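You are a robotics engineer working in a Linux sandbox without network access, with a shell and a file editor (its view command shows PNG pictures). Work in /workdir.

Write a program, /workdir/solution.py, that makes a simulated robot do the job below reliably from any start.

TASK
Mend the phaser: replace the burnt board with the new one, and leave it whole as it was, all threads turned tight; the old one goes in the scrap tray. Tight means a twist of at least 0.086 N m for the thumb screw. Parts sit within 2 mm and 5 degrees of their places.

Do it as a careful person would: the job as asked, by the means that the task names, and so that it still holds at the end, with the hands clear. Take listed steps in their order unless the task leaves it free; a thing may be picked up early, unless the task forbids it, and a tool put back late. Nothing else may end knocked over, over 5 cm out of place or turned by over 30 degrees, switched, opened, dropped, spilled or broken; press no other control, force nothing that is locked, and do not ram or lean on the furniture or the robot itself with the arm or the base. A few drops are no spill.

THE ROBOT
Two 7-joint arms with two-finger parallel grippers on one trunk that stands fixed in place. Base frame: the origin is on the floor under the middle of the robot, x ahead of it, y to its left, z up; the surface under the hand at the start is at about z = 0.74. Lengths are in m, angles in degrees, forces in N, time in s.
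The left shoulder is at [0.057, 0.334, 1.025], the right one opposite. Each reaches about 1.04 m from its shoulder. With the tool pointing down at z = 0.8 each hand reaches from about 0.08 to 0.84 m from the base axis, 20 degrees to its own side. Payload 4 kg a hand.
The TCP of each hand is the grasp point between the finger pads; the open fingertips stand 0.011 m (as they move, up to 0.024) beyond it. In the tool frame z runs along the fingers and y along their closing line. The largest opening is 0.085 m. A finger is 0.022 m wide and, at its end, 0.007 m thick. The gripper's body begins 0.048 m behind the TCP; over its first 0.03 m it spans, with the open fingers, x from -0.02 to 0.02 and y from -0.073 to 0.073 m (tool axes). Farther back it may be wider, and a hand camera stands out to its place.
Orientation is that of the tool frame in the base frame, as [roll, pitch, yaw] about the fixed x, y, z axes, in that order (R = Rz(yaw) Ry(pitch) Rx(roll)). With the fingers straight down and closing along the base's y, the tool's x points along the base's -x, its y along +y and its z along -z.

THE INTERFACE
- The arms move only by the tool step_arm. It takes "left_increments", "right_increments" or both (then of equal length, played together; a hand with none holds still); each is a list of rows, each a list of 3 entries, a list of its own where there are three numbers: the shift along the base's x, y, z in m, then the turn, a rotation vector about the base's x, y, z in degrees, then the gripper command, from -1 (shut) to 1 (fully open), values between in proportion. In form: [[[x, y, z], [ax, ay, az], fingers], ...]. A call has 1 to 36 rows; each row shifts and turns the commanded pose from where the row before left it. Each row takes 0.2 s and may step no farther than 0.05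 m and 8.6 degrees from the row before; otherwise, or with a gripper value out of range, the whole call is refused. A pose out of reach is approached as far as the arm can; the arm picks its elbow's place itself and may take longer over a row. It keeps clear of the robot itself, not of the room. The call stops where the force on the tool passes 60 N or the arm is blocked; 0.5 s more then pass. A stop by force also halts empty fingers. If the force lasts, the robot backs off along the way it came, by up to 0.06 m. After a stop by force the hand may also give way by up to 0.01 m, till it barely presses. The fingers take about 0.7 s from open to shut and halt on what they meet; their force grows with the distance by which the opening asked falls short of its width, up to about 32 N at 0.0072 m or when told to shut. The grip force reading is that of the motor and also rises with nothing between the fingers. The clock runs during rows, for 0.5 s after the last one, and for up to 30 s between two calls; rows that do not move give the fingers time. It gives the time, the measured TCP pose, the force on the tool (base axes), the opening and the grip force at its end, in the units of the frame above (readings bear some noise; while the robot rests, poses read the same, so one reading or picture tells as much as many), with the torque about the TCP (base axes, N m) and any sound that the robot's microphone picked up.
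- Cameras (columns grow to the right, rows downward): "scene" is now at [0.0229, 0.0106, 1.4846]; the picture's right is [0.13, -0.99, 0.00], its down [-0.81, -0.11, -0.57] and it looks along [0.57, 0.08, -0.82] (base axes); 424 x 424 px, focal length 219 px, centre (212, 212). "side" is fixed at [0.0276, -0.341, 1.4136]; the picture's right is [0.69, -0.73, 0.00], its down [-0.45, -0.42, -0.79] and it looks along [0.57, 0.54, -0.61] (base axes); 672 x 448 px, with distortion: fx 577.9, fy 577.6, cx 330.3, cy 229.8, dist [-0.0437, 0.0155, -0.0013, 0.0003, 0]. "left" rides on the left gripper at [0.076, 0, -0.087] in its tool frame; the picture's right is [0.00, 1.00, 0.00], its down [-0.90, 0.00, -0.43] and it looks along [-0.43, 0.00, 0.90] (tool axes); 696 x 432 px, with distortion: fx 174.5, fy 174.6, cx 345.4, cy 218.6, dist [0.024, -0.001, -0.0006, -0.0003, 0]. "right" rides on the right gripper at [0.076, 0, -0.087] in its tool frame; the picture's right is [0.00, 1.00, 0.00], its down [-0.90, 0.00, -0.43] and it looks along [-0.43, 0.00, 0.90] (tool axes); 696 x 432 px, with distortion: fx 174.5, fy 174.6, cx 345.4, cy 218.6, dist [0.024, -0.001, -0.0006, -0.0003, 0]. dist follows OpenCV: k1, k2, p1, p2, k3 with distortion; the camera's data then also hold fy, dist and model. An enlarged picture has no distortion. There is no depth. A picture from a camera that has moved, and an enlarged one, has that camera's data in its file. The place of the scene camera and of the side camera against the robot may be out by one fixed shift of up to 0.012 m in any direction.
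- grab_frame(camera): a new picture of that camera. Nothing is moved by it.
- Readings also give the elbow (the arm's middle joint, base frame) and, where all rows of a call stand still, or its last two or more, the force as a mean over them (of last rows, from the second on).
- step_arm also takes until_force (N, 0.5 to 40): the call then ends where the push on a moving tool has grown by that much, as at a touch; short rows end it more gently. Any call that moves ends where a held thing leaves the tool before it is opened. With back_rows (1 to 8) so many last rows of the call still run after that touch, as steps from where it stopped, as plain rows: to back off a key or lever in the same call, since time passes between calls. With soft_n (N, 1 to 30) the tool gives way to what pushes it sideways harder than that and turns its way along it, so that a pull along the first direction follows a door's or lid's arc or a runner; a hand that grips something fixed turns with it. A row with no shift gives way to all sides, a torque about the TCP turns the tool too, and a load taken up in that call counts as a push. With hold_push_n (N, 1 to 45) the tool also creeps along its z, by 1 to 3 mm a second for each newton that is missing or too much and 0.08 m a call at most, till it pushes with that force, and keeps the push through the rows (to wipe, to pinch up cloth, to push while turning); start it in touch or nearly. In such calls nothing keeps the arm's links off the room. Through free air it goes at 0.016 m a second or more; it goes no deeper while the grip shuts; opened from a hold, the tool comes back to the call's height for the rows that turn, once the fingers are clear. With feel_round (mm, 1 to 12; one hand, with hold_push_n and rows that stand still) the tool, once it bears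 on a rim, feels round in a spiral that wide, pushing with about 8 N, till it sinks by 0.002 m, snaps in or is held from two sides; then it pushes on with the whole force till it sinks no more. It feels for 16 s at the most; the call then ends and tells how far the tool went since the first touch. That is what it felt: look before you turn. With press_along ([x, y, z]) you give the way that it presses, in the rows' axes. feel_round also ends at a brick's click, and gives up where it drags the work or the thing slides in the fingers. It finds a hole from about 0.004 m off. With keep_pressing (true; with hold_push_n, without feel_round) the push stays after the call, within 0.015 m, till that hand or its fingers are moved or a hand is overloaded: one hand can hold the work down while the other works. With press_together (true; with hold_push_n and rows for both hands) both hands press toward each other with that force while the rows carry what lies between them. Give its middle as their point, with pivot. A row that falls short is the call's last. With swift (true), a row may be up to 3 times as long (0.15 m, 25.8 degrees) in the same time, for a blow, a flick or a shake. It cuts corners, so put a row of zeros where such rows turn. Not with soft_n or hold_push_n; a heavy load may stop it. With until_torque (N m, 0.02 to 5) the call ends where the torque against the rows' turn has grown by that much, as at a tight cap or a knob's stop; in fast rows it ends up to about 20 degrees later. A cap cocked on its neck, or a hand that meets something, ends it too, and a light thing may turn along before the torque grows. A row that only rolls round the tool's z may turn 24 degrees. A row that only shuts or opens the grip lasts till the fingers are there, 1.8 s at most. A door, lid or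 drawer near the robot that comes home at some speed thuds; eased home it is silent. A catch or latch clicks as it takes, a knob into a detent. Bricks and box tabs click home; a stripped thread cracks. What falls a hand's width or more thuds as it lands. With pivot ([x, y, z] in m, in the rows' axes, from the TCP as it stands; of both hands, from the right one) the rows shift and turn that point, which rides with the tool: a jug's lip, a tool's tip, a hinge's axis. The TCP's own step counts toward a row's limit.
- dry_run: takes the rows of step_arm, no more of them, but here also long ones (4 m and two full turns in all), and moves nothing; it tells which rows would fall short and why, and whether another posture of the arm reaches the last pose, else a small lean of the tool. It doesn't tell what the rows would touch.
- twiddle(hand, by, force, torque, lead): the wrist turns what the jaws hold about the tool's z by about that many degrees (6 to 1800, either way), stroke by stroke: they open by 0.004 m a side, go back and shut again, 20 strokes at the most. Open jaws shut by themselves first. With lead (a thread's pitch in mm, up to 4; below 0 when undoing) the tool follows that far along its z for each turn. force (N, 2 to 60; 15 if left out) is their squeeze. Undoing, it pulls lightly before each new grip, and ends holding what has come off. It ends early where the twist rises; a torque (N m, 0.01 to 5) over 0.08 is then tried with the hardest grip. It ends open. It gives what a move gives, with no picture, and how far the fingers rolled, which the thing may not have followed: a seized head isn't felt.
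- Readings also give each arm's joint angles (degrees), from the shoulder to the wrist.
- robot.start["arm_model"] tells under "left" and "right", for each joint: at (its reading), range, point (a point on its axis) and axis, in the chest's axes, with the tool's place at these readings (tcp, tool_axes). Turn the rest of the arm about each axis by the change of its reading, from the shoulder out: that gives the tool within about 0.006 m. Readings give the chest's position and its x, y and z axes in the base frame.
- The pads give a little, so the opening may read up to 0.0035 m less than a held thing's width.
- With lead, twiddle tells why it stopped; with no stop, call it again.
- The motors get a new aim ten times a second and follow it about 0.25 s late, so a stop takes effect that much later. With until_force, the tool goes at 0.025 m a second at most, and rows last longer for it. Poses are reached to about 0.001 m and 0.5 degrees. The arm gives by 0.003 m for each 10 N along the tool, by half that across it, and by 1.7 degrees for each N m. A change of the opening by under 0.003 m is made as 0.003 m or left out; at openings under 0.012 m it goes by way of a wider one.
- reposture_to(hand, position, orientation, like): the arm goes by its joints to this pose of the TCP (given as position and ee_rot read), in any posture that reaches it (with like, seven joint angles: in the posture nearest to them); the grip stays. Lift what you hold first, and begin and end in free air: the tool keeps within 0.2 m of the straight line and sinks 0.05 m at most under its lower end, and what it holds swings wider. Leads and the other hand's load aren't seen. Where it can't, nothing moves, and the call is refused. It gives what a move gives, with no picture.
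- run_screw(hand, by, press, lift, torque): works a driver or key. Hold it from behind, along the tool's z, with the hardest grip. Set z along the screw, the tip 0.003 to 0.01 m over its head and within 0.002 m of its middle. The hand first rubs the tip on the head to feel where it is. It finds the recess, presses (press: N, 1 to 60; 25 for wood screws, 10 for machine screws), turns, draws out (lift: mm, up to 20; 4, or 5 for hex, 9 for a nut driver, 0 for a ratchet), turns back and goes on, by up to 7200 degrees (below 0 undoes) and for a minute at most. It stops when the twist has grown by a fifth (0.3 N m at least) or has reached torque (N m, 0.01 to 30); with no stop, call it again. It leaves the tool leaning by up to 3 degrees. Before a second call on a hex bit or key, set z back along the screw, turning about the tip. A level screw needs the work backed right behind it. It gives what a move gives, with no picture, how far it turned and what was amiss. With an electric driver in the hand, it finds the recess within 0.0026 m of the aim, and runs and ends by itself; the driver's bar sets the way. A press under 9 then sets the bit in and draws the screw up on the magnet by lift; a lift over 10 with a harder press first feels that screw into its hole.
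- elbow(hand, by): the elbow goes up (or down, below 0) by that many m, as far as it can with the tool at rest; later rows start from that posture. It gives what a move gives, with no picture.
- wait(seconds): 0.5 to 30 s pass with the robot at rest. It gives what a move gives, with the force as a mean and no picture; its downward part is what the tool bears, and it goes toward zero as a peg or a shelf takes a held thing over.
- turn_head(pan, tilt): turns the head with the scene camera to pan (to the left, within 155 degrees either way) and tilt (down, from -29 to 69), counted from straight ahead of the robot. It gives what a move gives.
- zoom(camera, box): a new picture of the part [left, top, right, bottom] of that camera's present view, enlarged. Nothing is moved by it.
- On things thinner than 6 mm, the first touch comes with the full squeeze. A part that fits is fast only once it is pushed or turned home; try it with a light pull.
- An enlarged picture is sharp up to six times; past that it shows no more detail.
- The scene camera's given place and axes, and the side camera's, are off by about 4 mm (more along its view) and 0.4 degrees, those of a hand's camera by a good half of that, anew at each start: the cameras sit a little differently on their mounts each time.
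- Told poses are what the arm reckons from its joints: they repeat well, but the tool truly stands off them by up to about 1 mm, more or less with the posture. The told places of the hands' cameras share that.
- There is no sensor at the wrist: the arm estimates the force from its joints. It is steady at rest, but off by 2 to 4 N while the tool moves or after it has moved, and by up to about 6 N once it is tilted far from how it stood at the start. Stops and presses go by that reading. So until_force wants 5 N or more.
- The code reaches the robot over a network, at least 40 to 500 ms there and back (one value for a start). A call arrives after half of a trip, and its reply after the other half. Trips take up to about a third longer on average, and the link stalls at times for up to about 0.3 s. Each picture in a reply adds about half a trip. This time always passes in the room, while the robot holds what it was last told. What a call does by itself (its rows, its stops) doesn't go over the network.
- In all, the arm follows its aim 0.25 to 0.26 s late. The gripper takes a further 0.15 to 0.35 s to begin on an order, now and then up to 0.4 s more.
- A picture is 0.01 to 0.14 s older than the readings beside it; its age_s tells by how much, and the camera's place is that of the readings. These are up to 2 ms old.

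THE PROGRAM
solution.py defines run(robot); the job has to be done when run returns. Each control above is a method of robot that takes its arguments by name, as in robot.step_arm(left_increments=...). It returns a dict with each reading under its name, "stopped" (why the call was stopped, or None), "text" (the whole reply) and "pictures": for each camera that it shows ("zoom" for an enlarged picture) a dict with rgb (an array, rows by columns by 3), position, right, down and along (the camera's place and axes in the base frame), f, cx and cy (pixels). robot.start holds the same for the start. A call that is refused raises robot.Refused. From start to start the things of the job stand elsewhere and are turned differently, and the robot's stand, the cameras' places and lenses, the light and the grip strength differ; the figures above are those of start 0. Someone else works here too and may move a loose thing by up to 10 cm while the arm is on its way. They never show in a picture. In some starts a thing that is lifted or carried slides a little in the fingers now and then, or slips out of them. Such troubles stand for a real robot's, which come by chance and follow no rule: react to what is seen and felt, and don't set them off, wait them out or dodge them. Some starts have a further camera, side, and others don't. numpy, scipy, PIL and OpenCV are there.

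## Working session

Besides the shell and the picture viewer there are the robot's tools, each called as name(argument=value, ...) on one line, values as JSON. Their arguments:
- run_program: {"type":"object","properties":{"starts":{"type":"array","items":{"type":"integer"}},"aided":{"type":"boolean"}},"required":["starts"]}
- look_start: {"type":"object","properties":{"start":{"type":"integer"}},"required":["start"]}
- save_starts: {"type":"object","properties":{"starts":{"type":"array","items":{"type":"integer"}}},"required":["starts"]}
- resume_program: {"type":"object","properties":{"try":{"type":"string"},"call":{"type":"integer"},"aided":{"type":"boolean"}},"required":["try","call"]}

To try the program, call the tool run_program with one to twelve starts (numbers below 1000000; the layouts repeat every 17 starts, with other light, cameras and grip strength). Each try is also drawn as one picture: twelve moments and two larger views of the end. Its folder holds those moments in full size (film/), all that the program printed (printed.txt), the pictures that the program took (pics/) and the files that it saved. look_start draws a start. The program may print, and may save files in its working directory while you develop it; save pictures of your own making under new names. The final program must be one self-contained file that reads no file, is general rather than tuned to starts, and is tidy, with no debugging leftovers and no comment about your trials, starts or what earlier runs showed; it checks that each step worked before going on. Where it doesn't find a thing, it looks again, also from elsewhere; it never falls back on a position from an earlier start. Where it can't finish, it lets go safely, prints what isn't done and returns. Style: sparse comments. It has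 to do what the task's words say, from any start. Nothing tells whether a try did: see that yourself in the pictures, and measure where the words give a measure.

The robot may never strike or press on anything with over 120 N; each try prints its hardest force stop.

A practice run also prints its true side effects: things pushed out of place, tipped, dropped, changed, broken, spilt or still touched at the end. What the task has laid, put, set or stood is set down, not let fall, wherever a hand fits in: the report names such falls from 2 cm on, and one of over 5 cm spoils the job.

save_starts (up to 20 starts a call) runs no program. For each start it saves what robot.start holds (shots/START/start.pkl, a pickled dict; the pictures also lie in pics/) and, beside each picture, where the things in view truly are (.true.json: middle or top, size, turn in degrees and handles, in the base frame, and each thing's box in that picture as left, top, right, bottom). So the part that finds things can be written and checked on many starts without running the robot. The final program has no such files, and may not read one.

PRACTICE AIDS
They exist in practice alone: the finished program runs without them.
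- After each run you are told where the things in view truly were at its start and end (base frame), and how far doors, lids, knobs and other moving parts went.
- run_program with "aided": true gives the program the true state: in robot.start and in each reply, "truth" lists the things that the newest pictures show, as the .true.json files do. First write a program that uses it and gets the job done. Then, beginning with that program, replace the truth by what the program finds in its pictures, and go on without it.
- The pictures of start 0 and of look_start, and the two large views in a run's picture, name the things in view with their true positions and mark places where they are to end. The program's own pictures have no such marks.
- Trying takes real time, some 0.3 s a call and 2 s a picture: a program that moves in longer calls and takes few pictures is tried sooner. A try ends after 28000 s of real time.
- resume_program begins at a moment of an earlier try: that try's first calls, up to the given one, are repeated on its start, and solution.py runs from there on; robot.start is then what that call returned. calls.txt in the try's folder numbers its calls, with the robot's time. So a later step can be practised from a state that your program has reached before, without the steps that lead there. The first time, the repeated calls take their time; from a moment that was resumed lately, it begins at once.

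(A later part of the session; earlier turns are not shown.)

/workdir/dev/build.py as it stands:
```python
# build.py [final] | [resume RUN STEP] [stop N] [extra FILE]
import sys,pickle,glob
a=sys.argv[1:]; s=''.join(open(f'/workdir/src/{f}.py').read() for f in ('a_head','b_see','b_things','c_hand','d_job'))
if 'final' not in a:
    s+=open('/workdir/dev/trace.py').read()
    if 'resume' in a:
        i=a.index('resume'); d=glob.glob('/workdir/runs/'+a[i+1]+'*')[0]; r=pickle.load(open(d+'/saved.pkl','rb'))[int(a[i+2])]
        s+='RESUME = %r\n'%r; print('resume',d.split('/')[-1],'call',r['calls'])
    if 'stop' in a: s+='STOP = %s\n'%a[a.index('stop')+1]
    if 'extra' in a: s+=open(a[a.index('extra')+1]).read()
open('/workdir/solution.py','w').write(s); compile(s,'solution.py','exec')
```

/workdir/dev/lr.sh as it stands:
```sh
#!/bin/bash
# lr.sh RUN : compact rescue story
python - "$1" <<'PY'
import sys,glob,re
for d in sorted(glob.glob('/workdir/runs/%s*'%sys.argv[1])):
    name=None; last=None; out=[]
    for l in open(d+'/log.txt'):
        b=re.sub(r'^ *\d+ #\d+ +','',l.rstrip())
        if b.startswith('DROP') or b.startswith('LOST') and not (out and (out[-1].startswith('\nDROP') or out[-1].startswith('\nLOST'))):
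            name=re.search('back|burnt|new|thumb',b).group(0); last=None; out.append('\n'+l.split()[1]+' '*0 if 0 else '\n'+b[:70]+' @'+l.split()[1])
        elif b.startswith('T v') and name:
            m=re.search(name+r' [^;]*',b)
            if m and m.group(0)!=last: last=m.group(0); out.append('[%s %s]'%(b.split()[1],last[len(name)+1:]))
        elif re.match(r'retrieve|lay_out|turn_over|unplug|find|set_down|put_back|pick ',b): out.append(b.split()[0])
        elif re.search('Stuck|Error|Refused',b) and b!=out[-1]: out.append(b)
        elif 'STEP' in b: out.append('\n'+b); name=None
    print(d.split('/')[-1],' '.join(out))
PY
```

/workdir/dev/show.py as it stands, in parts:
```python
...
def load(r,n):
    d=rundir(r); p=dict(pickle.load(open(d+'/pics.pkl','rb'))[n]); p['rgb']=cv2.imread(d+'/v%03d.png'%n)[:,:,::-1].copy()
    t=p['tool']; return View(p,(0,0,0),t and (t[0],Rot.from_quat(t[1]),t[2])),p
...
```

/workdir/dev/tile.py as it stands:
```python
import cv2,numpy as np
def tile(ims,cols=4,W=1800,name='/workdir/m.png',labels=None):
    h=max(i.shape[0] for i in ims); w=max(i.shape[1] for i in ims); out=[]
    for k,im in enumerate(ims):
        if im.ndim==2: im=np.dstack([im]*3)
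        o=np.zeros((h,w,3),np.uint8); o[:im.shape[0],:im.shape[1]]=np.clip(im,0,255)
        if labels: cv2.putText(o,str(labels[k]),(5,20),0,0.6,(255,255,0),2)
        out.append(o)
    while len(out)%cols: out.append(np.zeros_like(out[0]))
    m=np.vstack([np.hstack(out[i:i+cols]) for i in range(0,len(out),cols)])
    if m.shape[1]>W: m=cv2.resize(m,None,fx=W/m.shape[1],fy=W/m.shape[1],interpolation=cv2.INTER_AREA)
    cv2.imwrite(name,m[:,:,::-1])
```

```bash
cd /workdir; dev/lr.sh 065; grep -A4 " drag" runs/065*/log.txt | cut -c1-200
```

```text
065_start68 
=== STEP 6 putting the plate on pick 
DROP back plate -0.033 0.01 0.096 0 @#210 retrieve [v3 459 50 748 y0 t180] find find find find turn_over find retrieve [v18 440 52 748 y1 t180] find find find find turn_over find pick set_down retrieve [v34 512 208 748 y0 t0] pick [v40 550 40 825 y0 t0] [v41 551 40 813 y0 t0]
  624 #264    drag  R <459.1 50.1 753.0 y0.5>
  629 #267     * r {'until_force': 6} [459.3  50.7 755.3] [179.9, 0.0, 90.5] F [-2.0, -0.8, 2.8] w 0.0 stopped in row 9 (right hand): the force on the tool changed
  633 #269    -> False
  633 #269   -> False
  633 #269  -> False
```

```bash
cd /workdir; rm -rf /tmp/src_v5; cp -r src /tmp/src_v5; python dev/build.py; cat dev/dg.py; df -h /workdir | tail -1
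```

```text
# dg.py RUNPREFIX : digest of a batch
import sys,glob,re
STEPS='look_round|undo_screw|take_plate_off|scrap_burnt_board|fit_new_board|put_plate_on|fit_screw'
for d in sorted(glob.glob('/workdir/runs/%s*'%sys.argv[1]),key=lambda s:(s.split('start')[0],int(s.split('start')[-1]))):
    L=open(d+'/log.txt').read().split('\n'); out=[]; step=-1; n=0; probes=[]; stack=None; tries=0
    for i,l in enumerate(L):
        m=re.search(r'=== STEP (\d+)',l)
        if m: step=int(m.group(1)); n=0
        b=re.sub(r'^ *\d+ #\d+ +','',l)
        if re.match('(%s)\\b'%STEPS,b):
            n+=1
            if n>1: out.append('s%d again'%step)
        if b.startswith('LOST') and not L[i-1].count('LOST'): out.append('s%d %s'%(step,b))
        if re.match('put_back|retrieve|lay_out|find +(?! |pedal)',b): out.append('s%d %s'%(step,b.split()[0]))
        if re.match('probe|insert|plug_in|pick |check_grip',b): stack=b.split()[0]; tries=0; ind=len(l)-len(b)-l.index('#')-len(l[l.index('#'):].split()[0])
        if b.startswith('settled'): tries+=1
        if stack=='check_grip' and re.match('fit|head',b):
            P=[list(map(float,p.replace('y','').split())) for p in re.findall(r'<([^>]*)>',b)]
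            if len(P)==2 and (max(abs(P[0][0]-P[1][0]),abs(P[0][1]-P[1][1]))>1.3 or abs(P[0][3]-P[1][3])>1.5): out.append('s%d slid %s'%(step,[round(a-c,1) for a,c in zip(*P)]))
        if stack and b.startswith('->') and len(l)-len(b)-l.index('#')-len(l[l.index('#'):].split()[0])==ind:
            if stack=='probe': probes.append('%.1f'%(1000*float(b[3:])))
            elif tries>1 or 'False' in b: out.append('s%d %s x%d %s'%(step,stack,tries,b[3:]))
            stack=None
        if re.match(r'(<run_path>\.)?(Stuck|\w+Error|.*Refused)',b): out.append('s%d %s'%(step,l[-70:]))
        if 'crack' in l or 'thud' in l: out.append('s%d %s'%(step,'crack' if 'crack' in l else 'thud'))
    print(d.split('/')[-1],'probes',*probes,'|','; '.join(out))
/dev/vda        252G  5.0G   77G   7% /
```

run_program(starts=[74,75,76,77,78,79,80,81,82,83,84,85])

```text
start 74: the program ran to its end; ended at 1084 s after 361 calls; force stops 0; side effects: none; picture: runs/066_start74/film.png
truly, at the start (base frame, m): back plate middle [0.65, 0.04, 0.813], turned -90.0 degrees; new board middle [0.488, 0.091, 0.752], turned 104.0 degrees; thumb screw middle [0.65, 0.093, 0.813], turned -90.0 degrees; thumb screw middle [0.65, -0.012, 0.813], turned -90.0 degrees; scrap top [0.712, -0.143, 0.744], turned -90.0 degrees; pole piece middle [0.632, -0.246, 0.759], turned -90.0 degrees; pole piece middle [0.632, -0.278, 0.759], turned -90.0 degrees; pole piece middle [0.632, -0.31, 0.759], turned -90.0 degrees; pole piece middle [0.632, -0.342, 0.759], turned -90.0 degrees; screw block middle [0.605, -0.13, 0.749], turned -90.0 degrees; pole piece middle [0.668, -0.246, 0.759], turned -90.0 degrees; pole piece middle [0.668, -0.278, 0.759], turned -90.0 degrees; pole block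 middle [0.65, -0.294, 0.748], turned -90.0 degrees; pole piece middle [0.668, -0.31, 0.759], turned -90.0 degrees; pole piece middle [0.668, -0.342, 0.759], turned -90.0 degrees; phaser pedal middle [0.65, 0.04, 0.783], turned -90.0 degrees
truly, at the end (base frame, m): back plate middle [0.65, 0.04, 0.813], turned -90.0 degrees; new board middle [0.65, 0.054, 0.792], turned -89.0 degrees; thumb screw middle [0.649, 0.092, 0.813], turned 143.0 degrees; thumb screw middle [0.65, -0.013, 0.813], turned 48.0 degrees; burnt board middle [0.711, -0.142, 0.756], turned -90.0 degrees; scrap top [0.712, -0.143, 0.744], turned -90.0 degrees; pole piece middle [0.632, -0.342, 0.759], turned -90.0 degrees; pole piece middle [0.632, -0.31, 0.759], turned -90.0 degrees; bone top nut middle [0.615, 0.451, 0.753], turned 0.0 degrees; bush nut middle [0.595, 0.499, 0.752], turned -39.0 degrees; pole piece middle [0.632, -0.278, 0.759], turned -90.0 degrees; pole piece middle [0.632, -0.246, 0.759], turned -90.0 degrees; bush nut middle [0.595, 0.541, 0.752], turned -56.0 degrees; pole piece middle [0.668, -0.342, 0.759], turned -90.0 degrees; pole block middle [0.65, -0.294, 0.748], turned -90.0 degrees; bush washer middle [0.633, 0.499, 0.757], turned -90.0 degrees
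ran through at 1084 s

start 75: the program ran to its end; ended at 924 s after 334 calls; force stops 0; side effects: none; picture: runs/066_start75/film.png
truly, at the start (base frame, m): back plate middle [0.55, -0.01, 0.813], turned -90.0 degrees; new board middle [0.391, 0.035, 0.752], turned 162.0 degrees; thumb screw middle [0.55, 0.043, 0.813], turned -90.0 degrees; thumb screw middle [0.55, -0.063, 0.813], turned -90.0 degrees; scrap top [0.612, -0.193, 0.744], turned -90.0 degrees; screw block middle [0.505, -0.18, 0.749], turned -90.0 degrees; pole piece middle [0.532, -0.296, 0.759], turned -90.0 degrees; pole piece middle [0.568, -0.296, 0.759], turned -90.0 degrees; pole piece middle [0.532, -0.328, 0.759], turned -90.0 degrees; scrap tray middle [0.612, -0.193, 0.751], turned -90.0 degrees; phaser pedal middle [0.55, -0.01, 0.783], turned -90.0 degrees; pole piece middle [0.568, -0.328, 0.759], turned -90.0 degrees; pole piece middle [0.532, -0.36, 0.759], turned -90.0 degrees; pole block middle [0.55, -0.344, 0.748], turned -90.0 degrees; pole piece middle [0.568, -0.36, 0.759], turned -90.0 degrees; pole piece middle [0.532, -0.392, 0.759], turned -90.0 degrees
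truly, at the end (base frame, m): back plate middle [0.55, -0.01, 0.813], turned -90.0 degrees; new board middle [0.55, 0.004, 0.792], turned -90.0 degrees; thumb screw middle [0.549, 0.042, 0.813], turned 39.0 degrees; thumb screw middle [0.55, -0.063, 0.813], turned 45.0 degrees; burnt board middle [0.609, -0.193, 0.756], turned -90.0 degrees; scrap top [0.612, -0.193, 0.744], turned -90.0 degrees; bone top nut middle [0.515, 0.401, 0.753], turned 0.0 degrees; pole piece middle [0.532, -0.36, 0.759], turned -90.0 degrees; bush nut middle [0.495, 0.449, 0.752], turned -39.0 degrees; pole piece middle [0.532, -0.328, 0.759], turned -90.0 degrees; pole piece middle [0.532, -0.392, 0.759], turned -90.0 degrees; pole piece middle [0.532, -0.296, 0.759], turned -90.0 degrees; bush washer middle [0.533, 0.449, 0.757], turned -90.0 degrees; bush nut middle [0.495, 0.491, 0.752], turned -56.0 degrees; pole piece middle [0.568, -0.36, 0.759], turned -90.0 degrees; pole block middle [0.55, -0.344, 0.748], turned -90.0 degrees
ran through at 924 s

start 76: the program ran to its end; ended at 879 s after 345 calls; force stops 0; side effects: none; picture: runs/066_start76/film.png
truly, at the start (base frame, m): back plate middle [0.55, -0.11, 0.813], turned -90.0 degrees; new board middle [0.425, -0.056, 0.752], turned 94.0 degrees; thumb screw middle [0.55, -0.057, 0.813], turned -90.0 degrees; thumb screw middle [0.55, -0.162, 0.813], turned -90.0 degrees; scrap top [0.612, -0.293, 0.744], turned -90.0 degrees; pole piece middle [0.532, -0.396, 0.759], turned -90.0 degrees; phaser pedal middle [0.55, -0.11, 0.783], turned -90.0 degrees; pole piece middle [0.532, -0.428, 0.759], turned -90.0 degrees; pole piece middle [0.568, -0.396, 0.759], turned -90.0 degrees; pole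 piece middle [0.532, -0.46, 0.759], turned -90.0 degrees; pole piece middle [0.568, -0.428, 0.759], turned -90.0 degrees; pole piece middle [0.568, -0.46, 0.759], turned -90.0 degrees; pole piece middle [0.532, -0.492, 0.759], turned -90.0 degrees; screw block middle [0.505, -0.28, 0.749], turned -90.0 degrees; pole block middle [0.55, -0.444, 0.748], turned -90.0 degrees; pole piece middle [0.568, -0.492, 0.759], turned -90.0 degrees
truly, at the end (base frame, m): back plate middle [0.549, -0.11, 0.813], turned -90.0 degrees; new board middle [0.55, -0.095, 0.792], turned -89.0 degrees; thumb screw middle [0.549, -0.057, 0.813], turned 49.0 degrees; thumb screw middle [0.55, -0.162, 0.813], turned 49.0 degrees; burnt board middle [0.61, -0.292, 0.756], turned -90.0 degrees; scrap top [0.612, -0.293, 0.744], turned -90.0 degrees; ukulele neck middle [0.41, 0.498, 0.767], turned -90.0 degrees; bush nut middle [0.495, 0.349, 0.752], turned -39.0 degrees; bush nut middle [0.495, 0.391, 0.752], turned -56.0 degrees; neck stand middle [0.41, 0.482, 0.748], turned -90.0 degrees; bush nut middle [0.495, 0.433, 0.752], turned -73.0 degrees; pole piece middle [0.532, -0.396, 0.759], turned -90.0 degrees; bone top nut middle [0.515, 0.301, 0.753], turned 0.0 degrees; bush washer middle [0.533, 0.349, 0.757], turned -90.0 degrees; bush washer middle [0.533, 0.391, 0.757], turned -90.0 degrees; screw block middle [0.504, -0.279, 0.749], turned -91.0 degrees
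ran through at 879 s

start 77: the program ran to its end; ended at 914 s after 331 calls; force stops 0; side effects: none; picture: runs/066_start77/film.png
truly, at the start (base frame, m): back plate middle [0.7, -0.11, 0.813], turned -90.0 degrees; new board middle [0.602, 0.044, 0.752], turned 147.0 degrees; thumb screw middle [0.7, -0.057, 0.813], turned -90.0 degrees; thumb screw middle [0.7, -0.162, 0.813], turned -90.0 degrees; scrap top [0.762, -0.293, 0.744], turned -90.0 degrees; screw block middle [0.655, -0.28, 0.749], turned -90.0 degrees; pole piece middle [0.682, -0.396, 0.759], turned -90.0 degrees; phaser pedal middle [0.7, -0.11, 0.783], turned -90.0 degrees; pole piece middle [0.682, -0.428, 0.759], turned -90.0 degrees; pole piece middle [0.718, -0.396, 0.759], turned -90.0 degrees; pole piece middle [0.682, -0.46, 0.759], turned -90.0 degrees; pole piece middle [0.718, -0.428, 0.759], turned -90.0 degrees; pole block middle [0.7, -0.444, 0.748], turned -90.0 degrees; pole piece middle [0.682, -0.492, 0.759], turned -90.0 degrees; pole piece middle [0.718, -0.46, 0.759], turned -90.0 degrees; scrap tray middle [0.762, -0.293, 0.751], turned -90.0 degrees
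truly, at the end (base frame, m): back plate middle [0.7, -0.11, 0.813], turned -90.0 degrees; new board middle [0.7, -0.096, 0.792], turned -90.0 degrees; thumb screw middle [0.699, -0.057, 0.813], turned 48.0 degrees; thumb screw middle [0.7, -0.162, 0.813], turned 36.0 degrees; burnt board middle [0.761, -0.293, 0.756], turned -90.0 degrees; scrap top [0.763, -0.293, 0.744], turned -90.0 degrees; ukulele neck middle [0.56, 0.498, 0.767], turned -90.0 degrees; neck stand middle [0.56, 0.482, 0.748], turned -90.0 degrees; bush nut middle [0.645, 0.349, 0.752], turned -39.0 degrees; bush nut middle [0.645, 0.391, 0.752], turned -56.0 degrees; bush nut middle [0.645, 0.433, 0.752], turned -73.0 degrees; bush nut middle [0.645, 0.475, 0.752], turned -90.0 degrees; bone top nut middle [0.665, 0.301, 0.753], turned 0.0 degrees; screw block middle [0.655, -0.279, 0.749], turned -90.0 degrees; fittings board middle [0.665, 0.385, 0.748], turned -90.0 degrees; pole piece middle [0.682, -0.396, 0.759], turned -90.0 degrees
ran through at 914 s

start 78: the program ran to its end; ended at 988 s after 342 calls; force stops 0; side effects: none; picture: runs/066_start78/film.png
truly, at the start (base frame, m): back plate middle [0.7, -0.06, 0.813], turned -90.0 degrees; new board middle [0.716, 0.142, 0.752], turned -166.0 degrees; thumb screw middle [0.7, -0.007, 0.813], turned -90.0 degrees; thumb screw middle [0.7, -0.112, 0.813], turned -90.0 degrees; scrap top [0.762, -0.243, 0.744], turned -90.0 degrees; screw block middle [0.655, -0.23, 0.749], turned -90.0 degrees; pole piece middle [0.682, -0.346, 0.759], turned -90.0 degrees; pole piece middle [0.682, -0.378, 0.759], turned -90.0 degrees; pole piece middle [0.682, -0.41, 0.759], turned -90.0 degrees; pole piece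 middle [0.718, -0.346, 0.759], turned -90.0 degrees; pole piece middle [0.682, -0.442, 0.759], turned -90.0 degrees; pole piece middle [0.718, -0.378, 0.759], turned -90.0 degrees; pole block middle [0.7, -0.394, 0.748], turned -90.0 degrees; pole piece middle [0.718, -0.41, 0.759], turned -90.0 degrees; pole piece middle [0.718, -0.442, 0.759], turned -90.0 degrees; phaser pedal middle [0.7, -0.06, 0.783], turned -90.0 degrees
truly, at the end (base frame, m): back plate middle [0.699, -0.06, 0.813], turned -90.0 degrees; new board middle [0.699, -0.046, 0.792], turned -90.0 degrees; thumb screw middle [0.699, -0.007, 0.813], turned 50.0 degrees; thumb screw middle [0.699, -0.112, 0.813], turned 45.0 degrees; burnt board middle [0.759, -0.242, 0.756], turned -90.0 degrees; scrap top [0.762, -0.243, 0.744], turned -90.0 degrees; ukulele neck middle [0.56, 0.548, 0.767], turned -90.0 degrees; neck stand middle [0.56, 0.532, 0.748], turned -90.0 degrees; bush nut middle [0.645, 0.399, 0.752], turned -39.0 degrees; bush nut middle [0.645, 0.441, 0.752], turned -56.0 degrees; bone top nut middle [0.665, 0.351, 0.753], turned 0.0 degrees; bush nut middle [0.645, 0.483, 0.752], turned -73.0 degrees; pole piece middle [0.682, -0.346, 0.759], turned -90.0 degrees; pole piece middle [0.682, -0.378, 0.759], turned -90.0 degrees; pole piece middle [0.682, -0.41, 0.759], turned -90.0 degrees; bush washer middle [0.683, 0.399, 0.757], turned -90.0 degrees
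ran through at 988 s

start 79: the program ran to its end; ended at 856 s after 339 calls; force stops 0; side effects: none; picture: runs/066_start79/film.png
truly, at the start (base frame, m): back plate middle [0.55, -0.06, 0.813], turned -90.0 degrees; new board middle [0.363, 0.048, 0.752], turned -108.0 degrees; thumb screw middle [0.55, -0.007, 0.813], turned -90.0 degrees; thumb screw middle [0.55, -0.112, 0.813], turned -90.0 degrees; scrap top [0.612, -0.243, 0.744], turned -90.0 degrees; phaser pedal middle [0.55, -0.06, 0.783], turned -90.0 degrees; screw block middle [0.505, -0.23, 0.749], turned -90.0 degrees; bone top nut middle [0.515, 0.351, 0.753], turned 0.0 degrees; pole piece middle [0.532, -0.346, 0.759], turned -90.0 degrees; bush nut middle [0.495, 0.399, 0.752], turned -39.0 degrees; pole piece middle [0.568, -0.346, 0.759], turned -90.0 degrees; pole piece middle [0.532, -0.378, 0.759], turned -90.0 degrees; bush washer middle [0.533, 0.399, 0.757], turned -90.0 degrees; scrap tray middle [0.612, -0.243, 0.751], turned -90.0 degrees; pole piece middle [0.568, -0.378, 0.759], turned -90.0 degrees; pole piece middle [0.532, -0.41, 0.759], turned -90.0 degrees
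truly, at the end (base frame, m): back plate middle [0.55, -0.059, 0.813], turned -90.0 degrees; new board middle [0.55, -0.045, 0.792], turned -90.0 degrees; thumb screw middle [0.549, -0.007, 0.813], turned 51.0 degrees; thumb screw middle [0.55, -0.112, 0.813], turned 35.0 degrees; burnt board middle [0.61, -0.243, 0.756], turned -90.0 degrees; scrap top [0.612, -0.243, 0.744], turned -90.0 degrees; bush nut middle [0.495, 0.399, 0.752], turned -39.0 degrees; bone top nut middle [0.515, 0.351, 0.753], turned 0.0 degrees; bush nut middle [0.495, 0.441, 0.752], turned -56.0 degrees; pole piece middle [0.532, -0.346, 0.759], turned -90.0 degrees; pole piece middle [0.532, -0.378, 0.759], turned -90.0 degrees; ukulele neck middle [0.41, 0.548, 0.767], turned -90.0 degrees; pole piece middle [0.532, -0.41, 0.759], turned -90.0 degrees; bush washer middle [0.533, 0.399, 0.757], turned -90.0 degrees; pole piece middle [0.532, -0.442, 0.759], turned -90.0 degrees; bush nut middle [0.495, 0.483, 0.752], turned -73.0 degrees
ran through at 856 s

start 80: the program ran to its end; ended at 1042 s after 351 calls; force stops 0; side effects: none; picture: runs/066_start80/film.png
truly, at the start (base frame, m): back plate middle [0.6, -0.06, 0.813], turned -90.0 degrees; new board middle [0.681, 0.182, 0.752], turned 56.0 degrees; thumb screw middle [0.6, -0.007, 0.813], turned -90.0 degrees; thumb screw middle [0.6, -0.112, 0.813], turned -90.0 degrees; scrap top [0.662, -0.243, 0.744], turned -90.0 degrees; screw block middle [0.555, -0.23, 0.749], turned -90.0 degrees; phaser pedal middle [0.6, -0.06, 0.783], turned -90.0 degrees; pole piece middle [0.582, -0.346, 0.759], turned -90.0 degrees; pole piece middle [0.582, -0.378, 0.759], turned -90.0 degrees; pole piece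 middle [0.618, -0.346, 0.759], turned -90.0 degrees; scrap tray middle [0.662, -0.243, 0.751], turned -90.0 degrees; pole piece middle [0.582, -0.41, 0.759], turned -90.0 degrees; pole piece middle [0.618, -0.378, 0.759], turned -90.0 degrees; bone top nut middle [0.565, 0.351, 0.753], turned 0.0 degrees; pole block middle [0.6, -0.394, 0.748], turned -90.0 degrees
truly, at the end (base frame, m): back plate middle [0.599, -0.061, 0.813], turned -90.0 degrees; new board middle [0.599, -0.046, 0.792], turned -90.0 degrees; thumb screw middle [0.599, -0.008, 0.813], turned 47.0 degrees; thumb screw middle [0.6, -0.113, 0.813], turned 46.0 degrees; burnt board middle [0.659, -0.243, 0.756], turned -90.0 degrees; scrap top [0.662, -0.243, 0.744], turned -90.0 degrees; ukulele neck middle [0.46, 0.548, 0.767], turned -90.0 degrees; bush nut middle [0.545, 0.399, 0.752], turned -39.0 degrees; bush nut middle [0.545, 0.441, 0.752], turned -56.0 degrees; bone top nut middle [0.565, 0.351, 0.753], turned 0.0 degrees; neck stand middle [0.46, 0.532, 0.748], turned -90.0 degrees; pole piece middle [0.582, -0.346, 0.759], turned -90.0 degrees; pole piece middle [0.582, -0.378, 0.759], turned -90.0 degrees; pole piece middle [0.582, -0.41, 0.759], turned -90.0 degrees; bush washer middle [0.583, 0.399, 0.757], turned -90.0 degrees; bush nut middle [0.545, 0.483, 0.752], turned -73.0 degrees
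ran through at 1042 s

start 81: the program ran to its end; ended at 204 s after 90 calls; force stops 0; side effects: none; picture: runs/066_start81/film.png
truly, at the start (base frame, m): back plate middle [0.65, 0.09, 0.813], turned -90.0 degrees; new board middle [0.506, 0.11, 0.752], turned -31.0 degrees; thumb screw middle [0.65, 0.143, 0.813], turned -90.0 degrees; thumb screw middle [0.65, 0.038, 0.813], turned -90.0 degrees; scrap top [0.712, -0.093, 0.744], turned -90.0 degrees; pole piece middle [0.632, -0.196, 0.759], turned -90.0 degrees; pole piece middle [0.632, -0.228, 0.759], turned -90.0 degrees; screw block middle [0.605, -0.08, 0.749], turned -90.0 degrees; pole piece middle [0.632, -0.26, 0.759], turned -90.0 degrees; pole piece middle [0.668, -0.196, 0.759], turned -90.0 degrees; pole piece middle [0.668, -0.228, 0.759], turned -90.0 degrees; pole piece middle [0.632, -0.292, 0.759], turned -90.0 degrees; pole block middle [0.65, -0.244, 0.748], turned -90.0 degrees; pole piece middle [0.668, -0.26, 0.759], turned -90.0 degrees; pole piece middle [0.668, -0.292, 0.759], turned -90.0 degrees; scrap tray middle [0.712, -0.093, 0.751], turned -90.0 degrees
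truly, at the end (base frame, m): back plate middle [0.65, 0.09, 0.813], turned -90.0 degrees; new board middle [0.506, 0.11, 0.752], turned -31.0 degrees; thumb screw middle [0.65, 0.142, 0.813], turned -89.0 degrees; thumb screw middle [0.605, -0.102, 0.759], turned 91.0 degrees; scrap top [0.712, -0.093, 0.744], turned -90.0 degrees; pole piece middle [0.632, -0.292, 0.759], turned -90.0 degrees; pole piece middle [0.632, -0.26, 0.759], turned -90.0 degrees; pole piece middle [0.632, -0.228, 0.759], turned -90.0 degrees; bone top nut middle [0.615, 0.501, 0.753], turned 0.0 degrees; pole piece middle [0.668, -0.292, 0.759], turned -90.0 degrees; bush nut middle [0.595, 0.549, 0.752], turned -39.0 degrees; pole piece middle [0.632, -0.196, 0.759], turned -90.0 degrees; pole block middle [0.65, -0.244, 0.748], turned -90.0 degrees; pole piece middle [0.668, -0.26, 0.759], turned -90.0 degrees; pole piece middle [0.668, -0.228, 0.759], turned -90.0 degrees
Stopped: it failed time and again. Not done: undoing the left screw, taking the plate off, scrapping the burnt board, fitting the new board, putting the plate on, tightening the left screw, tightening the right screw.
ran through at 204 s

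start 82: the program ran to its end; ended at 898 s after 322 calls; force stops 0; side effects: none; picture: runs/066_start82/film.png
truly, at the start (base frame, m): back plate middle [0.6, -0.01, 0.813], turned -90.0 degrees; new board middle [0.578, 0.14, 0.752], turned 51.0 degrees; thumb screw middle [0.6, 0.043, 0.813], turned -90.0 degrees; thumb screw middle [0.6, -0.063, 0.813], turned -90.0 degrees; scrap top [0.662, -0.193, 0.744], turned -90.0 degrees; phaser pedal middle [0.6, -0.01, 0.783], turned -90.0 degrees; bone top nut middle [0.565, 0.401, 0.753], turned 0.0 degrees; screw block middle [0.555, -0.18, 0.749], turned -90.0 degrees; bush nut middle [0.545, 0.449, 0.752], turned -39.0 degrees; bush washer middle [0.583, 0.449, 0.757], turned -90.0 degrees; pole piece middle [0.582, -0.296, 0.759], turned -90.0 degrees; pole piece middle [0.582, -0.328, 0.759], turned -90.0 degrees; pole piece middle [0.618, -0.296, 0.759], turned -90.0 degrees; bush nut middle [0.545, 0.491, 0.752], turned -56.0 degrees; bush washer middle [0.583, 0.491, 0.757], turned -90.0 degrees; fittings board middle [0.565, 0.485, 0.748], turned -90.0 degrees
truly, at the end (base frame, m): back plate middle [0.6, -0.01, 0.813], turned -90.0 degrees; new board middle [0.6, 0.004, 0.792], turned -90.0 degrees; thumb screw middle [0.599, 0.043, 0.813], turned 49.0 degrees; thumb screw middle [0.6, -0.062, 0.813], turned 29.0 degrees; burnt board middle [0.66, -0.192, 0.756], turned -90.0 degrees; scrap top [0.662, -0.193, 0.744], turned -90.0 degrees; bush nut middle [0.545, 0.449, 0.752], turned -39.0 degrees; bone top nut middle [0.565, 0.401, 0.753], turned 0.0 degrees; pole piece middle [0.582, -0.36, 0.759], turned -90.0 degrees; pole piece middle [0.582, -0.392, 0.759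], turned -90.0 degrees; pole piece middle [0.582, -0.328, 0.759], turned -90.0 degrees; pole piece middle [0.582, -0.296, 0.759], turned -90.0 degrees; bush nut middle [0.545, 0.491, 0.752], turned -56.0 degrees; ukulele neck middle [0.46, 0.598, 0.767], turned -90.0 degrees; bush washer middle [0.583, 0.449, 0.757], turned -90.0 degrees; pole block middle [0.6, -0.344, 0.748], turned -90.0 degrees
ran through at 898 s

start 83: the program ran to its end; ended at 847 s after 329 calls; force stops 0; side effects: none; picture: runs/066_start83/film.png
truly, at the start (base frame, m): back plate middle [0.6, -0.01, 0.813], turned -90.0 degrees; new board middle [0.655, 0.186, 0.752], turned -120.0 degrees; thumb screw middle [0.6, 0.043, 0.813], turned -90.0 degrees; thumb screw middle [0.6, -0.062, 0.813], turned -90.0 degrees; scrap top [0.662, -0.193, 0.744], turned -90.0 degrees; pole piece middle [0.582, -0.296, 0.759], turned -90.0 degrees; pole piece middle [0.582, -0.328, 0.759], turned -90.0 degrees; screw block middle [0.555, -0.18, 0.749], turned -90.0 degrees; pole piece middle [0.582, -0.36, 0.759], turned -90.0 degrees; pole piece middle [0.618, -0.296, 0.759], turned -90.0 degrees; pole piece middle [0.618, -0.328, 0.759], turned -90.0 degrees; pole piece middle [0.582, -0.392, 0.759], turned -90.0 degrees; pole block middle [0.6, -0.344, 0.748], turned -90.0 degrees; pole piece middle [0.618, -0.36, 0.759], turned -90.0 degrees; pole piece middle [0.618, -0.392, 0.759], turned -90.0 degrees; scrap tray middle [0.662, -0.193, 0.751], turned -90.0 degrees
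truly, at the end (base frame, m): back plate middle [0.6, -0.01, 0.813], turned -90.0 degrees; new board middle [0.599, 0.004, 0.792], turned -90.0 degrees; thumb screw middle [0.599, 0.043, 0.813], turned 46.0 degrees; thumb screw middle [0.6, -0.062, 0.813], turned 55.0 degrees; burnt board middle [0.66, -0.192, 0.756], turned -90.0 degrees; scrap top [0.662, -0.193, 0.744], turned -90.0 degrees; bush nut middle [0.545, 0.449, 0.752], turned -39.0 degrees; bone top nut middle [0.565, 0.401, 0.753], turned 0.0 degrees; pole piece middle [0.582, -0.36, 0.759], turned -90.0 degrees; pole piece middle [0.582, -0.328, 0.759], turned -90.0 degrees; pole piece middle [0.582, -0.392, 0.759], turned -90.0 degrees; pole piece middle [0.582, -0.296, 0.759], turned -90.0 degrees; bush nut middle [0.545, 0.491, 0.752], turned -56.0 degrees; ukulele neck middle [0.46, 0.598, 0.767], turned -90.0 degrees; bush washer middle [0.583, 0.449, 0.757], turned -90.0 degrees; pole block middle [0.6, -0.344, 0.748], turned -90.0 degrees
ran through at 847 s

start 84: the program ran to its end; ended at 887 s after 330 calls; force stops 0; side effects: none; picture: runs/066_start84/film.png
truly, at the start (base frame, m): back plate middle [0.55, -0.01, 0.813], turned -90.0 degrees; new board middle [0.43, 0.026, 0.752], turned 76.0 degrees; thumb screw middle [0.55, 0.043, 0.813], turned -90.0 degrees; thumb screw middle [0.55, -0.062, 0.813], turned -90.0 degrees; scrap top [0.612, -0.193, 0.744], turned -90.0 degrees; screw block middle [0.505, -0.18, 0.749], turned -90.0 degrees; pole piece middle [0.532, -0.296, 0.759], turned -90.0 degrees; pole piece middle [0.568, -0.296, 0.759], turned -90.0 degrees; pole piece middle [0.532, -0.328, 0.759], turned -90.0 degrees; scrap tray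 middle [0.612, -0.193, 0.751], turned -90.0 degrees; pole piece middle [0.568, -0.328, 0.759], turned -90.0 degrees; phaser pedal middle [0.55, -0.01, 0.783], turned -90.0 degrees; pole piece middle [0.532, -0.36, 0.759], turned -90.0 degrees; pole block middle [0.55, -0.344, 0.748], turned -90.0 degrees; pole piece middle [0.568, -0.36, 0.759], turned -90.0 degrees; pole piece middle [0.532, -0.392, 0.759], turned -90.0 degrees
truly, at the end (base frame, m): back plate middle [0.55, -0.009, 0.813], turned -90.0 degrees; new board middle [0.55, 0.005, 0.792], turned -90.0 degrees; thumb screw middle [0.549, 0.043, 0.813], turned 47.0 degrees; thumb screw middle [0.55, -0.062, 0.813], turned 35.0 degrees; burnt board middle [0.61, -0.193, 0.756], turned -90.0 degrees; scrap top [0.612, -0.193, 0.744], turned -90.0 degrees; bone top nut middle [0.515, 0.401, 0.753], turned 0.0 degrees; pole piece middle [0.532, -0.36, 0.759], turned -90.0 degrees; bush nut middle [0.495, 0.449, 0.752], turned -39.0 degrees; pole piece middle [0.532, -0.392, 0.759], turned -90.0 degrees; pole piece middle [0.532, -0.328, 0.759], turned -90.0 degrees; pole piece middle [0.532, -0.296, 0.759], turned -90.0 degrees; bush washer middle [0.533, 0.449, 0.757], turned -90.0 degrees; bush nut middle [0.495, 0.491, 0.752], turned -56.0 degrees; pole piece middle [0.568, -0.36, 0.759], turned -90.0 degrees; pole block middle [0.55, -0.344, 0.748], turned -90.0 degrees
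ran through at 887 s

start 85: the program ran to its end; ended at 1002 s after 340 calls; force stops 0; side effects: none; picture: runs/066_start85/film.png
truly, at the start (base frame, m): back plate middle [0.55, 0.04, 0.813], turned -90.0 degrees; new board middle [0.582, 0.253, 0.752], turned 123.0 degrees; thumb screw middle [0.55, 0.093, 0.813], turned -90.0 degrees; thumb screw middle [0.55, -0.013, 0.813], turned -90.0 degrees; scrap top [0.612, -0.143, 0.744], turned -90.0 degrees; phaser pedal middle [0.55, 0.04, 0.783], turned -90.0 degrees; screw block middle [0.505, -0.13, 0.749], turned -90.0 degrees; pole piece middle [0.532, -0.246, 0.759], turned -90.0 degrees; pole piece middle [0.532, -0.278, 0.759], turned -90.0 degrees; bone top nut middle [0.515, 0.451, 0.753], turned 0.0 degrees; pole piece middle [0.568, -0.246, 0.759], turned -90.0 degrees; pole piece middle [0.568, -0.278, 0.759], turned -90.0 degrees; pole piece middle [0.532, -0.31, 0.759], turned -90.0 degrees; scrap tray middle [0.612, -0.143, 0.751], turned -90.0 degrees; pole block middle [0.55, -0.294, 0.748], turned -90.0 degrees; pole piece middle [0.568, -0.31, 0.759], turned -90.0 degrees
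truly, at the end (base frame, m): back plate middle [0.549, 0.039, 0.813], turned -90.0 degrees; new board middle [0.55, 0.053, 0.792], turned -89.0 degrees; thumb screw middle [0.55, 0.092, 0.813], turned 50.0 degrees; thumb screw middle [0.55, -0.013, 0.813], turned 48.0 degrees; burnt board middle [0.61, -0.143, 0.756], turned -90.0 degrees; scrap top [0.612, -0.143, 0.744], turned -90.0 degrees; pole piece middle [0.532, -0.342, 0.759], turned -90.0 degrees; pole piece middle [0.532, -0.31, 0.759], turned -90.0 degrees; bone top nut middle [0.515, 0.451, 0.753], turned 0.0 degrees; pole piece middle [0.532, -0.278, 0.759], turned -90.0 degrees; bush nut middle [0.495, 0.499, 0.752], turned -39.0 degrees; pole piece middle [0.532, -0.246, 0.759], turned -90.0 degrees; pole piece middle [0.568, -0.342, 0.759], turned -90.0 degrees; pole piece middle [0.568, -0.31, 0.759], turned -90.0 degrees; pole block middle [0.55, -0.294, 0.748], turned -90.0 degrees; pole piece middle [0.568, -0.278, 0.759], turned -90.0 degrees
ran through at 1001 s
```

```bash
cd /workdir; python dev/dg.py 066
```

```text
066_start74 probes -0.1 0.2 0.8 0.6 0.3 | s2 check_grip x0 False; s5 slid [1.5, 0.0, 0.0, -1.3]; s5 plug_in x3 True
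066_start75 probes -0.4 -0.5 0.3 -0.1 -0.0 | 
066_start76 probes -0.6 -0.4 0.3 -0.1 -0.3 | s1 slid [-1.6, 0.5, 0.0, 0.0]; s5 pick x0 False; s5 again; s5 find; s6 slid [0.3, 1.5, 0.1, 0.0]
066_start77 probes -0.5 -0.7 0.2 -0.3 -0.2 | 
066_start78 probes -0.8 -0.7 -0.1 -0.5 -0.4 | s5 slid [0.8, 1.8, 0.0, -0.3]
066_start79 probes -0.8 -0.7 -0.2 -0.7 -0.7 | s3 LOST in set_down (back plate <406.1 -67.5 753.5 y0.0>); s3 retrieve; s3 again; s5 slid [0.1, -0.2, 0.0, -6.1]
066_start80 probes -0.4 -0.4 0.3 -0.1 -0.1 | s3 LOST in set_down (back plate <441.4 -62.6 777.5 y0.4>); s3 retrieve; s3 again; s5 pick x0 False; s5 again; s5 find
066_start81 probes | s2 again; s2 again; s2 again; s2 again; s2 again; s2 again; s2 again; s2   199 #87  <run_path>.Stuck: it failed time and again
066_start82 probes -1.4 -1.4 -0.5 -0.9 -1.2 | s5 slid [-2.3, 0.7, 0.0, 0.1]
066_start83 probes -0.8 -0.8 -0.1 -0.5 -0.4 | 
066_start84 probes -0.7 -0.5 0.3 -0.2 -0.4 | 
066_start85 probes -0.8 -0.9 0.7 -0.2 -0.2 | 
```

```bash
cd /workdir; sed -n '/STEP 2/,$p' runs/066_start81/log.txt | head -14 | cut -c1-200; grep -E "camera_error|head v" runs/066_start81/log.txt | head -8 | cut -c1-250; ls runs/066_start81/v*.png | tail -1; python dev/show.py c2 066_start81 $(grep "head v" runs/066_start81/log.txt | sed -e 's/.*head v\([0-9]*\).*/\1/' | head -4)
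```

```text
  176 #61  === STEP 2 undoing the left screw
  176 #61  undo_screw  1
  176 #61   see_head  L <650.3 142.9 811.5 y0.1> [-0.0000 -0.0000]
  186 #66    head v11 None from <650.3 142.9 811.5 y0.1>
  186 #66  -> False
  186 #66  undo_screw  1
  186 #66   see_head  L <650.3 142.9 811.5 y0.1> [-0.0000 -0.0000]
  188 #69    head v12 None from <650.3 142.9 811.5 y0.1>
  188 #69  -> False
  188 #69  undo_screw  1
  188 #69   see_head  L <650.3 142.9 811.5 y0.1> [-0.0000 -0.0000]
  190 #72    head v13 None from <650.3 142.9 811.5 y0.1>
  190 #72  -> False
  190 #72  undo_screw  1
   22 #18    camera_error (v2 v3)  (<650.1 87.9 817.4 y0.1> <648.8 91.9 817.2 y0.1>) 0.8115 -> [-0.0006 -0.0020 0.0058]
   40 #27    camera_error (v5 v6)  (<651.7 92.3 813.4 y0.2> <649.3 88.5 813.1 y0.0>) 0.8115 -> [-0.0012 0.0019 0.0018]
   44 #32    head v8 <650.4 38.0 811.5 y0.1> from <650.5 37.9 811.5 y0.1>
  166 #53     head v10 <606.5 -108.2 803.4 y0.0> from <606.9 -108.6 803.4 y0.0>
  186 #66    head v11 None from <650.3 142.9 811.5 y0.1>
  188 #69    head v12 None from <650.3 142.9 811.5 y0.1>
  190 #72    head v13 None from <650.3 142.9 811.5 y0.1>
  191 #75    head v14 None from <650.3 142.9 811.5 y0.1>
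runs/066_start81/v018.png
```

View /workdir/m.png

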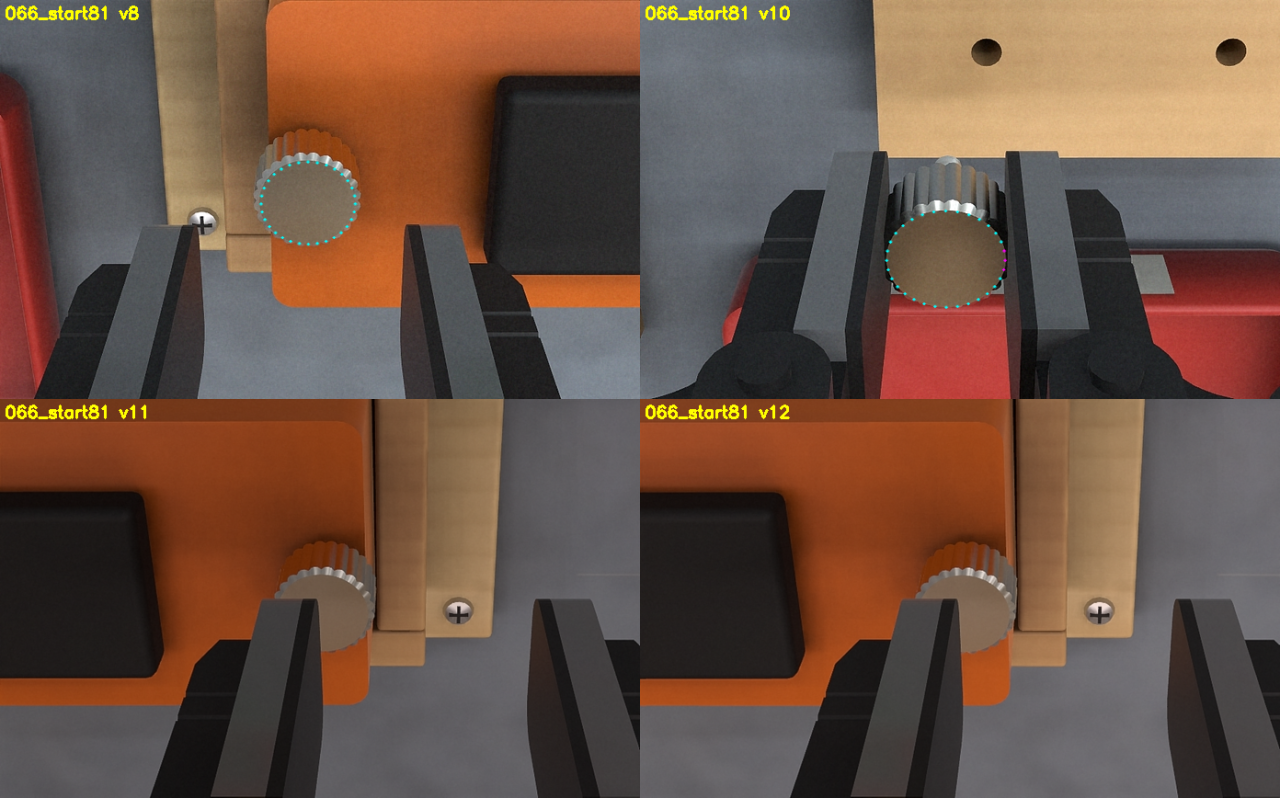

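```bash
cd /workdir; python - <<'EOF'
import pickle,numpy as np
from scipy.spatial.transform import Rotation as Rot
np.set_printoptions(precision=1,suppress=True)
P=pickle.load(open('/workdir/runs/066_start81/pics.pkl','rb'))
for n,p in enumerate(P[:14]):
    t=p['tool']
    if t: r=Rot.from_quat(t[1]); print(n,(t[0]+0.024*r.apply([0,0,1]))*1000,r.as_euler('xyz',degrees=True),t[2])
EOF
sed -n 1,45p runs/066_start81/log.txt | cut -c1-220; sed -n 1,30p runs/066_start81/calls.txt | tr '\n' ';'
```

```text
2 [638.3 101.6 894.6] [-180.     0.     0.7] 0.0852
3 [636.7  99.7 894. ] [-179.8    0.2 -179.8] 0.0852
4 [636.8  99.5 889.5] [-179.8    0.2 -179.7] 0.0852
5 [649.   90.5 886.2] [-177.3   -3.9   -0.1] 0.0852
6 [649.2  89.9 886.3] [177.    3.7 179.9] 0.0852
7 [648.9  89.7 881.3] [177.6   3.7 179.9] 0.0852
8 [650.   37.3 847.3] [ 180.    -0.1 -180. ] 0.0272
9 [ 606.9 -108.6  805.4] [ 179.9    0.3 -179.9] 0.0168
10 [ 606.9 -108.6  805.4] [ 179.9    0.3 -179.9] 0.0168
11 [636.1 158.2 854.7] [-179.8    0.2 -179.7] 0.0272
12 [636.  158.1 854.6] [-179.8    0.2 -179.7] 0.0272
13 [636.  158.1 854.6] [-179.8    0.2 -179.7] 0.0272
    2 #4  === STEP 0 finding the parts
    2 #4  look_round 
    2 #4   find  pedal <400.0 0.0 811.5 y0.0>
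    7 #9    zoom keys ['stopped', 'text', '2.75 times; it has an f, cx and cy of its own', 'pictures']
    7 #9    spot v0 pedal <400.0 0.0 811.5 y0.0> 0.45 -> <651.2 84.3 811.5 y0.0>
    7 #9   -> <651.2 84.3 811.5 y0.0>
    9 #12   spot v1 screw block <651.2 84.3 758.0 y0.0> 0.45 -> <606.6 -86.6 758.0 y0.0>
    9 #12   spot v1 scrap tray <651.2 84.3 744.0 y0.0> 0.45 -> <715.4 -99.2 744.0 y1.0>
    9 #12   spot v1 new board <651.2 84.3 748.5 y0.0> 0.45 -> <508.0 102.9 748.5 y-90.0>
    9 #12   calibrate  L
    9 #12    both_sides  L <651.2 84.3 811.5 y0.0> 0.085 0
   22 #18    -> (v2 v3)
   22 #18    spot v2 pedal <651.2 84.3 811.5 y0.0> 0.04 -> <648.5 87.3 811.5 y0.0>
   22 #18    fit v2 118 <650.1 87.9 817.4 y0.1> q0.80 from <648.5 87.3 811.5 y0.0>
   22 #18    spot v3 pedal <651.2 84.3 811.5 y0.0> 0.04 -> <650.6 91.5 811.5 y0.0>
   22 #18    fit v3 118 <648.8 91.9 817.2 y0.1> q0.87 from <650.6 91.5 811.5 y0.0>
   22 #18    camera_error (v2 v3)  (<650.1 87.9 817.4 y0.1> <648.8 91.9 817.2 y0.1>) 0.8115 -> [-0.0006 -0.0020 0.0058]
   22 #18    locate  L pedal <651.2 84.3 811.5 y0.0>
   24 #20     spot v4 pedal <651.2 84.3 811.5 y0.0> 0.04 -> <648.8 89.7 811.5 y0.0>
   24 #20     fit v4 118 <649.7 89.8 811.5 y0.1> q0.75 from <648.8 89.7 811.5 y0.0>
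   24 #20    -> <649.7 89.8 811.5 y0.1>
   24 #20   -> <649.7 89.8 807.5 y0.1>
   24 #20   calibrate  R
   24 #20    both_sides  R <649.7 89.8 811.5 y0.1> 0.085 0
   40 #27    -> (v5 v6)
   40 #27    spot v5 pedal <649.7 89.8 811.5 y0.1> 0.04 -> <651.5 92.5 811.5 y0.0>
   40 #27    fit v5 118 <651.7 92.3 813.4 y0.2> q0.82 from <651.5 92.5 811.5 y0.0>
   40 #27    spot v6 pedal <649.7 89.8 811.5 y0.1> 0.04 -> <649.4 88.6 811.5 y0.0>
   40 #27    fit v6 118 <649.3 88.5 813.1 y0.0> q0.86 from <649.4 88.6 811.5 y0.0>
   40 #27    camera_error (v5 v6)  (<651.7 92.3 813.4 y0.2> <649.3 88.5 813.1 y0.0>) 0.8115 -> [-0.0012 0.0019 0.0018]
   40 #27    locate  R pedal <649.7 89.8 811.5 y0.1>
   41 #29     spot v7 pedal <649.7 89.8 811.5 y0.1> 0.04 -> <649.7 90.4 811.5 y0.0>
   41 #29     fit v7 118 <650.4 90.4 811.5 y0.1> q0.80 from <649.7 90.4 811.5 y0.0>
   41 #29    -> <650.4 90.4 811.5 y0.1>
   41 #29   -> <650.4 90.4 807.5 y0.1>
   41 #29  -> True
   41 #29  === STEP 1 undoing the right screw
   41 #29  undo_screw  -1
   41 #29   see_head  R <650.5 37.9 811.5 y0.1> [0.0000 -0.0000]
   44 #32    head v8 <650.4 38.0 811.5 y0.1> from <650.5 37.9 811.5 y0.1>
   44 #32   -> <650.4 38.0 811.5 y0.1>
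   44 #32   pick  R thumb screw <650.4 38.0 811.5 y0.1> 0 [0.0000 -0.0000]
   48 #35    * r {'until_force': 8} [649.9  38.  813.4] [-179.9, -0.1, -180.0] F [0.8, -0.2, 1.2] w 0.0272 
   51 #38    settled [0.2 0.1 0. ] lean [ 0. -0.] yaw 0.0 J [25, 69, -30, 31, 28, 84, 140]
   52 #39   -> True
1 1.1 s wait;2 1.1 s grab_frame;3 2.2 s wait;4 2.3 s grab_frame;5 5.0 s step_arm;6 6.3 s step_arm;7 7.4 s turn_head;8 7.4 s grab_frame;9 7.5 s zoom;10 9.3 s turn_head;11 9.4 s grab_frame;12 9.5 s zoom;13 10.6 s step_arm;14 14.2 s step_arm;15 18.3 s step_arm;16 18.3 s zoom;17 22.4 s step_arm;18 22.4 s zoom;19 23.9 s step_arm;20 24.0 s zoom;21 25.0 s step_arm;22 27.8 s step_arm;23 31.9 s step_arm;24 35.6 s step_arm;25 35.6 s zoom;26 39.5 s step_arm;27 39.5 s zoom;28 41.0 s step_arm;29 41.0 s zoom;30 43.0 s step_arm;
```

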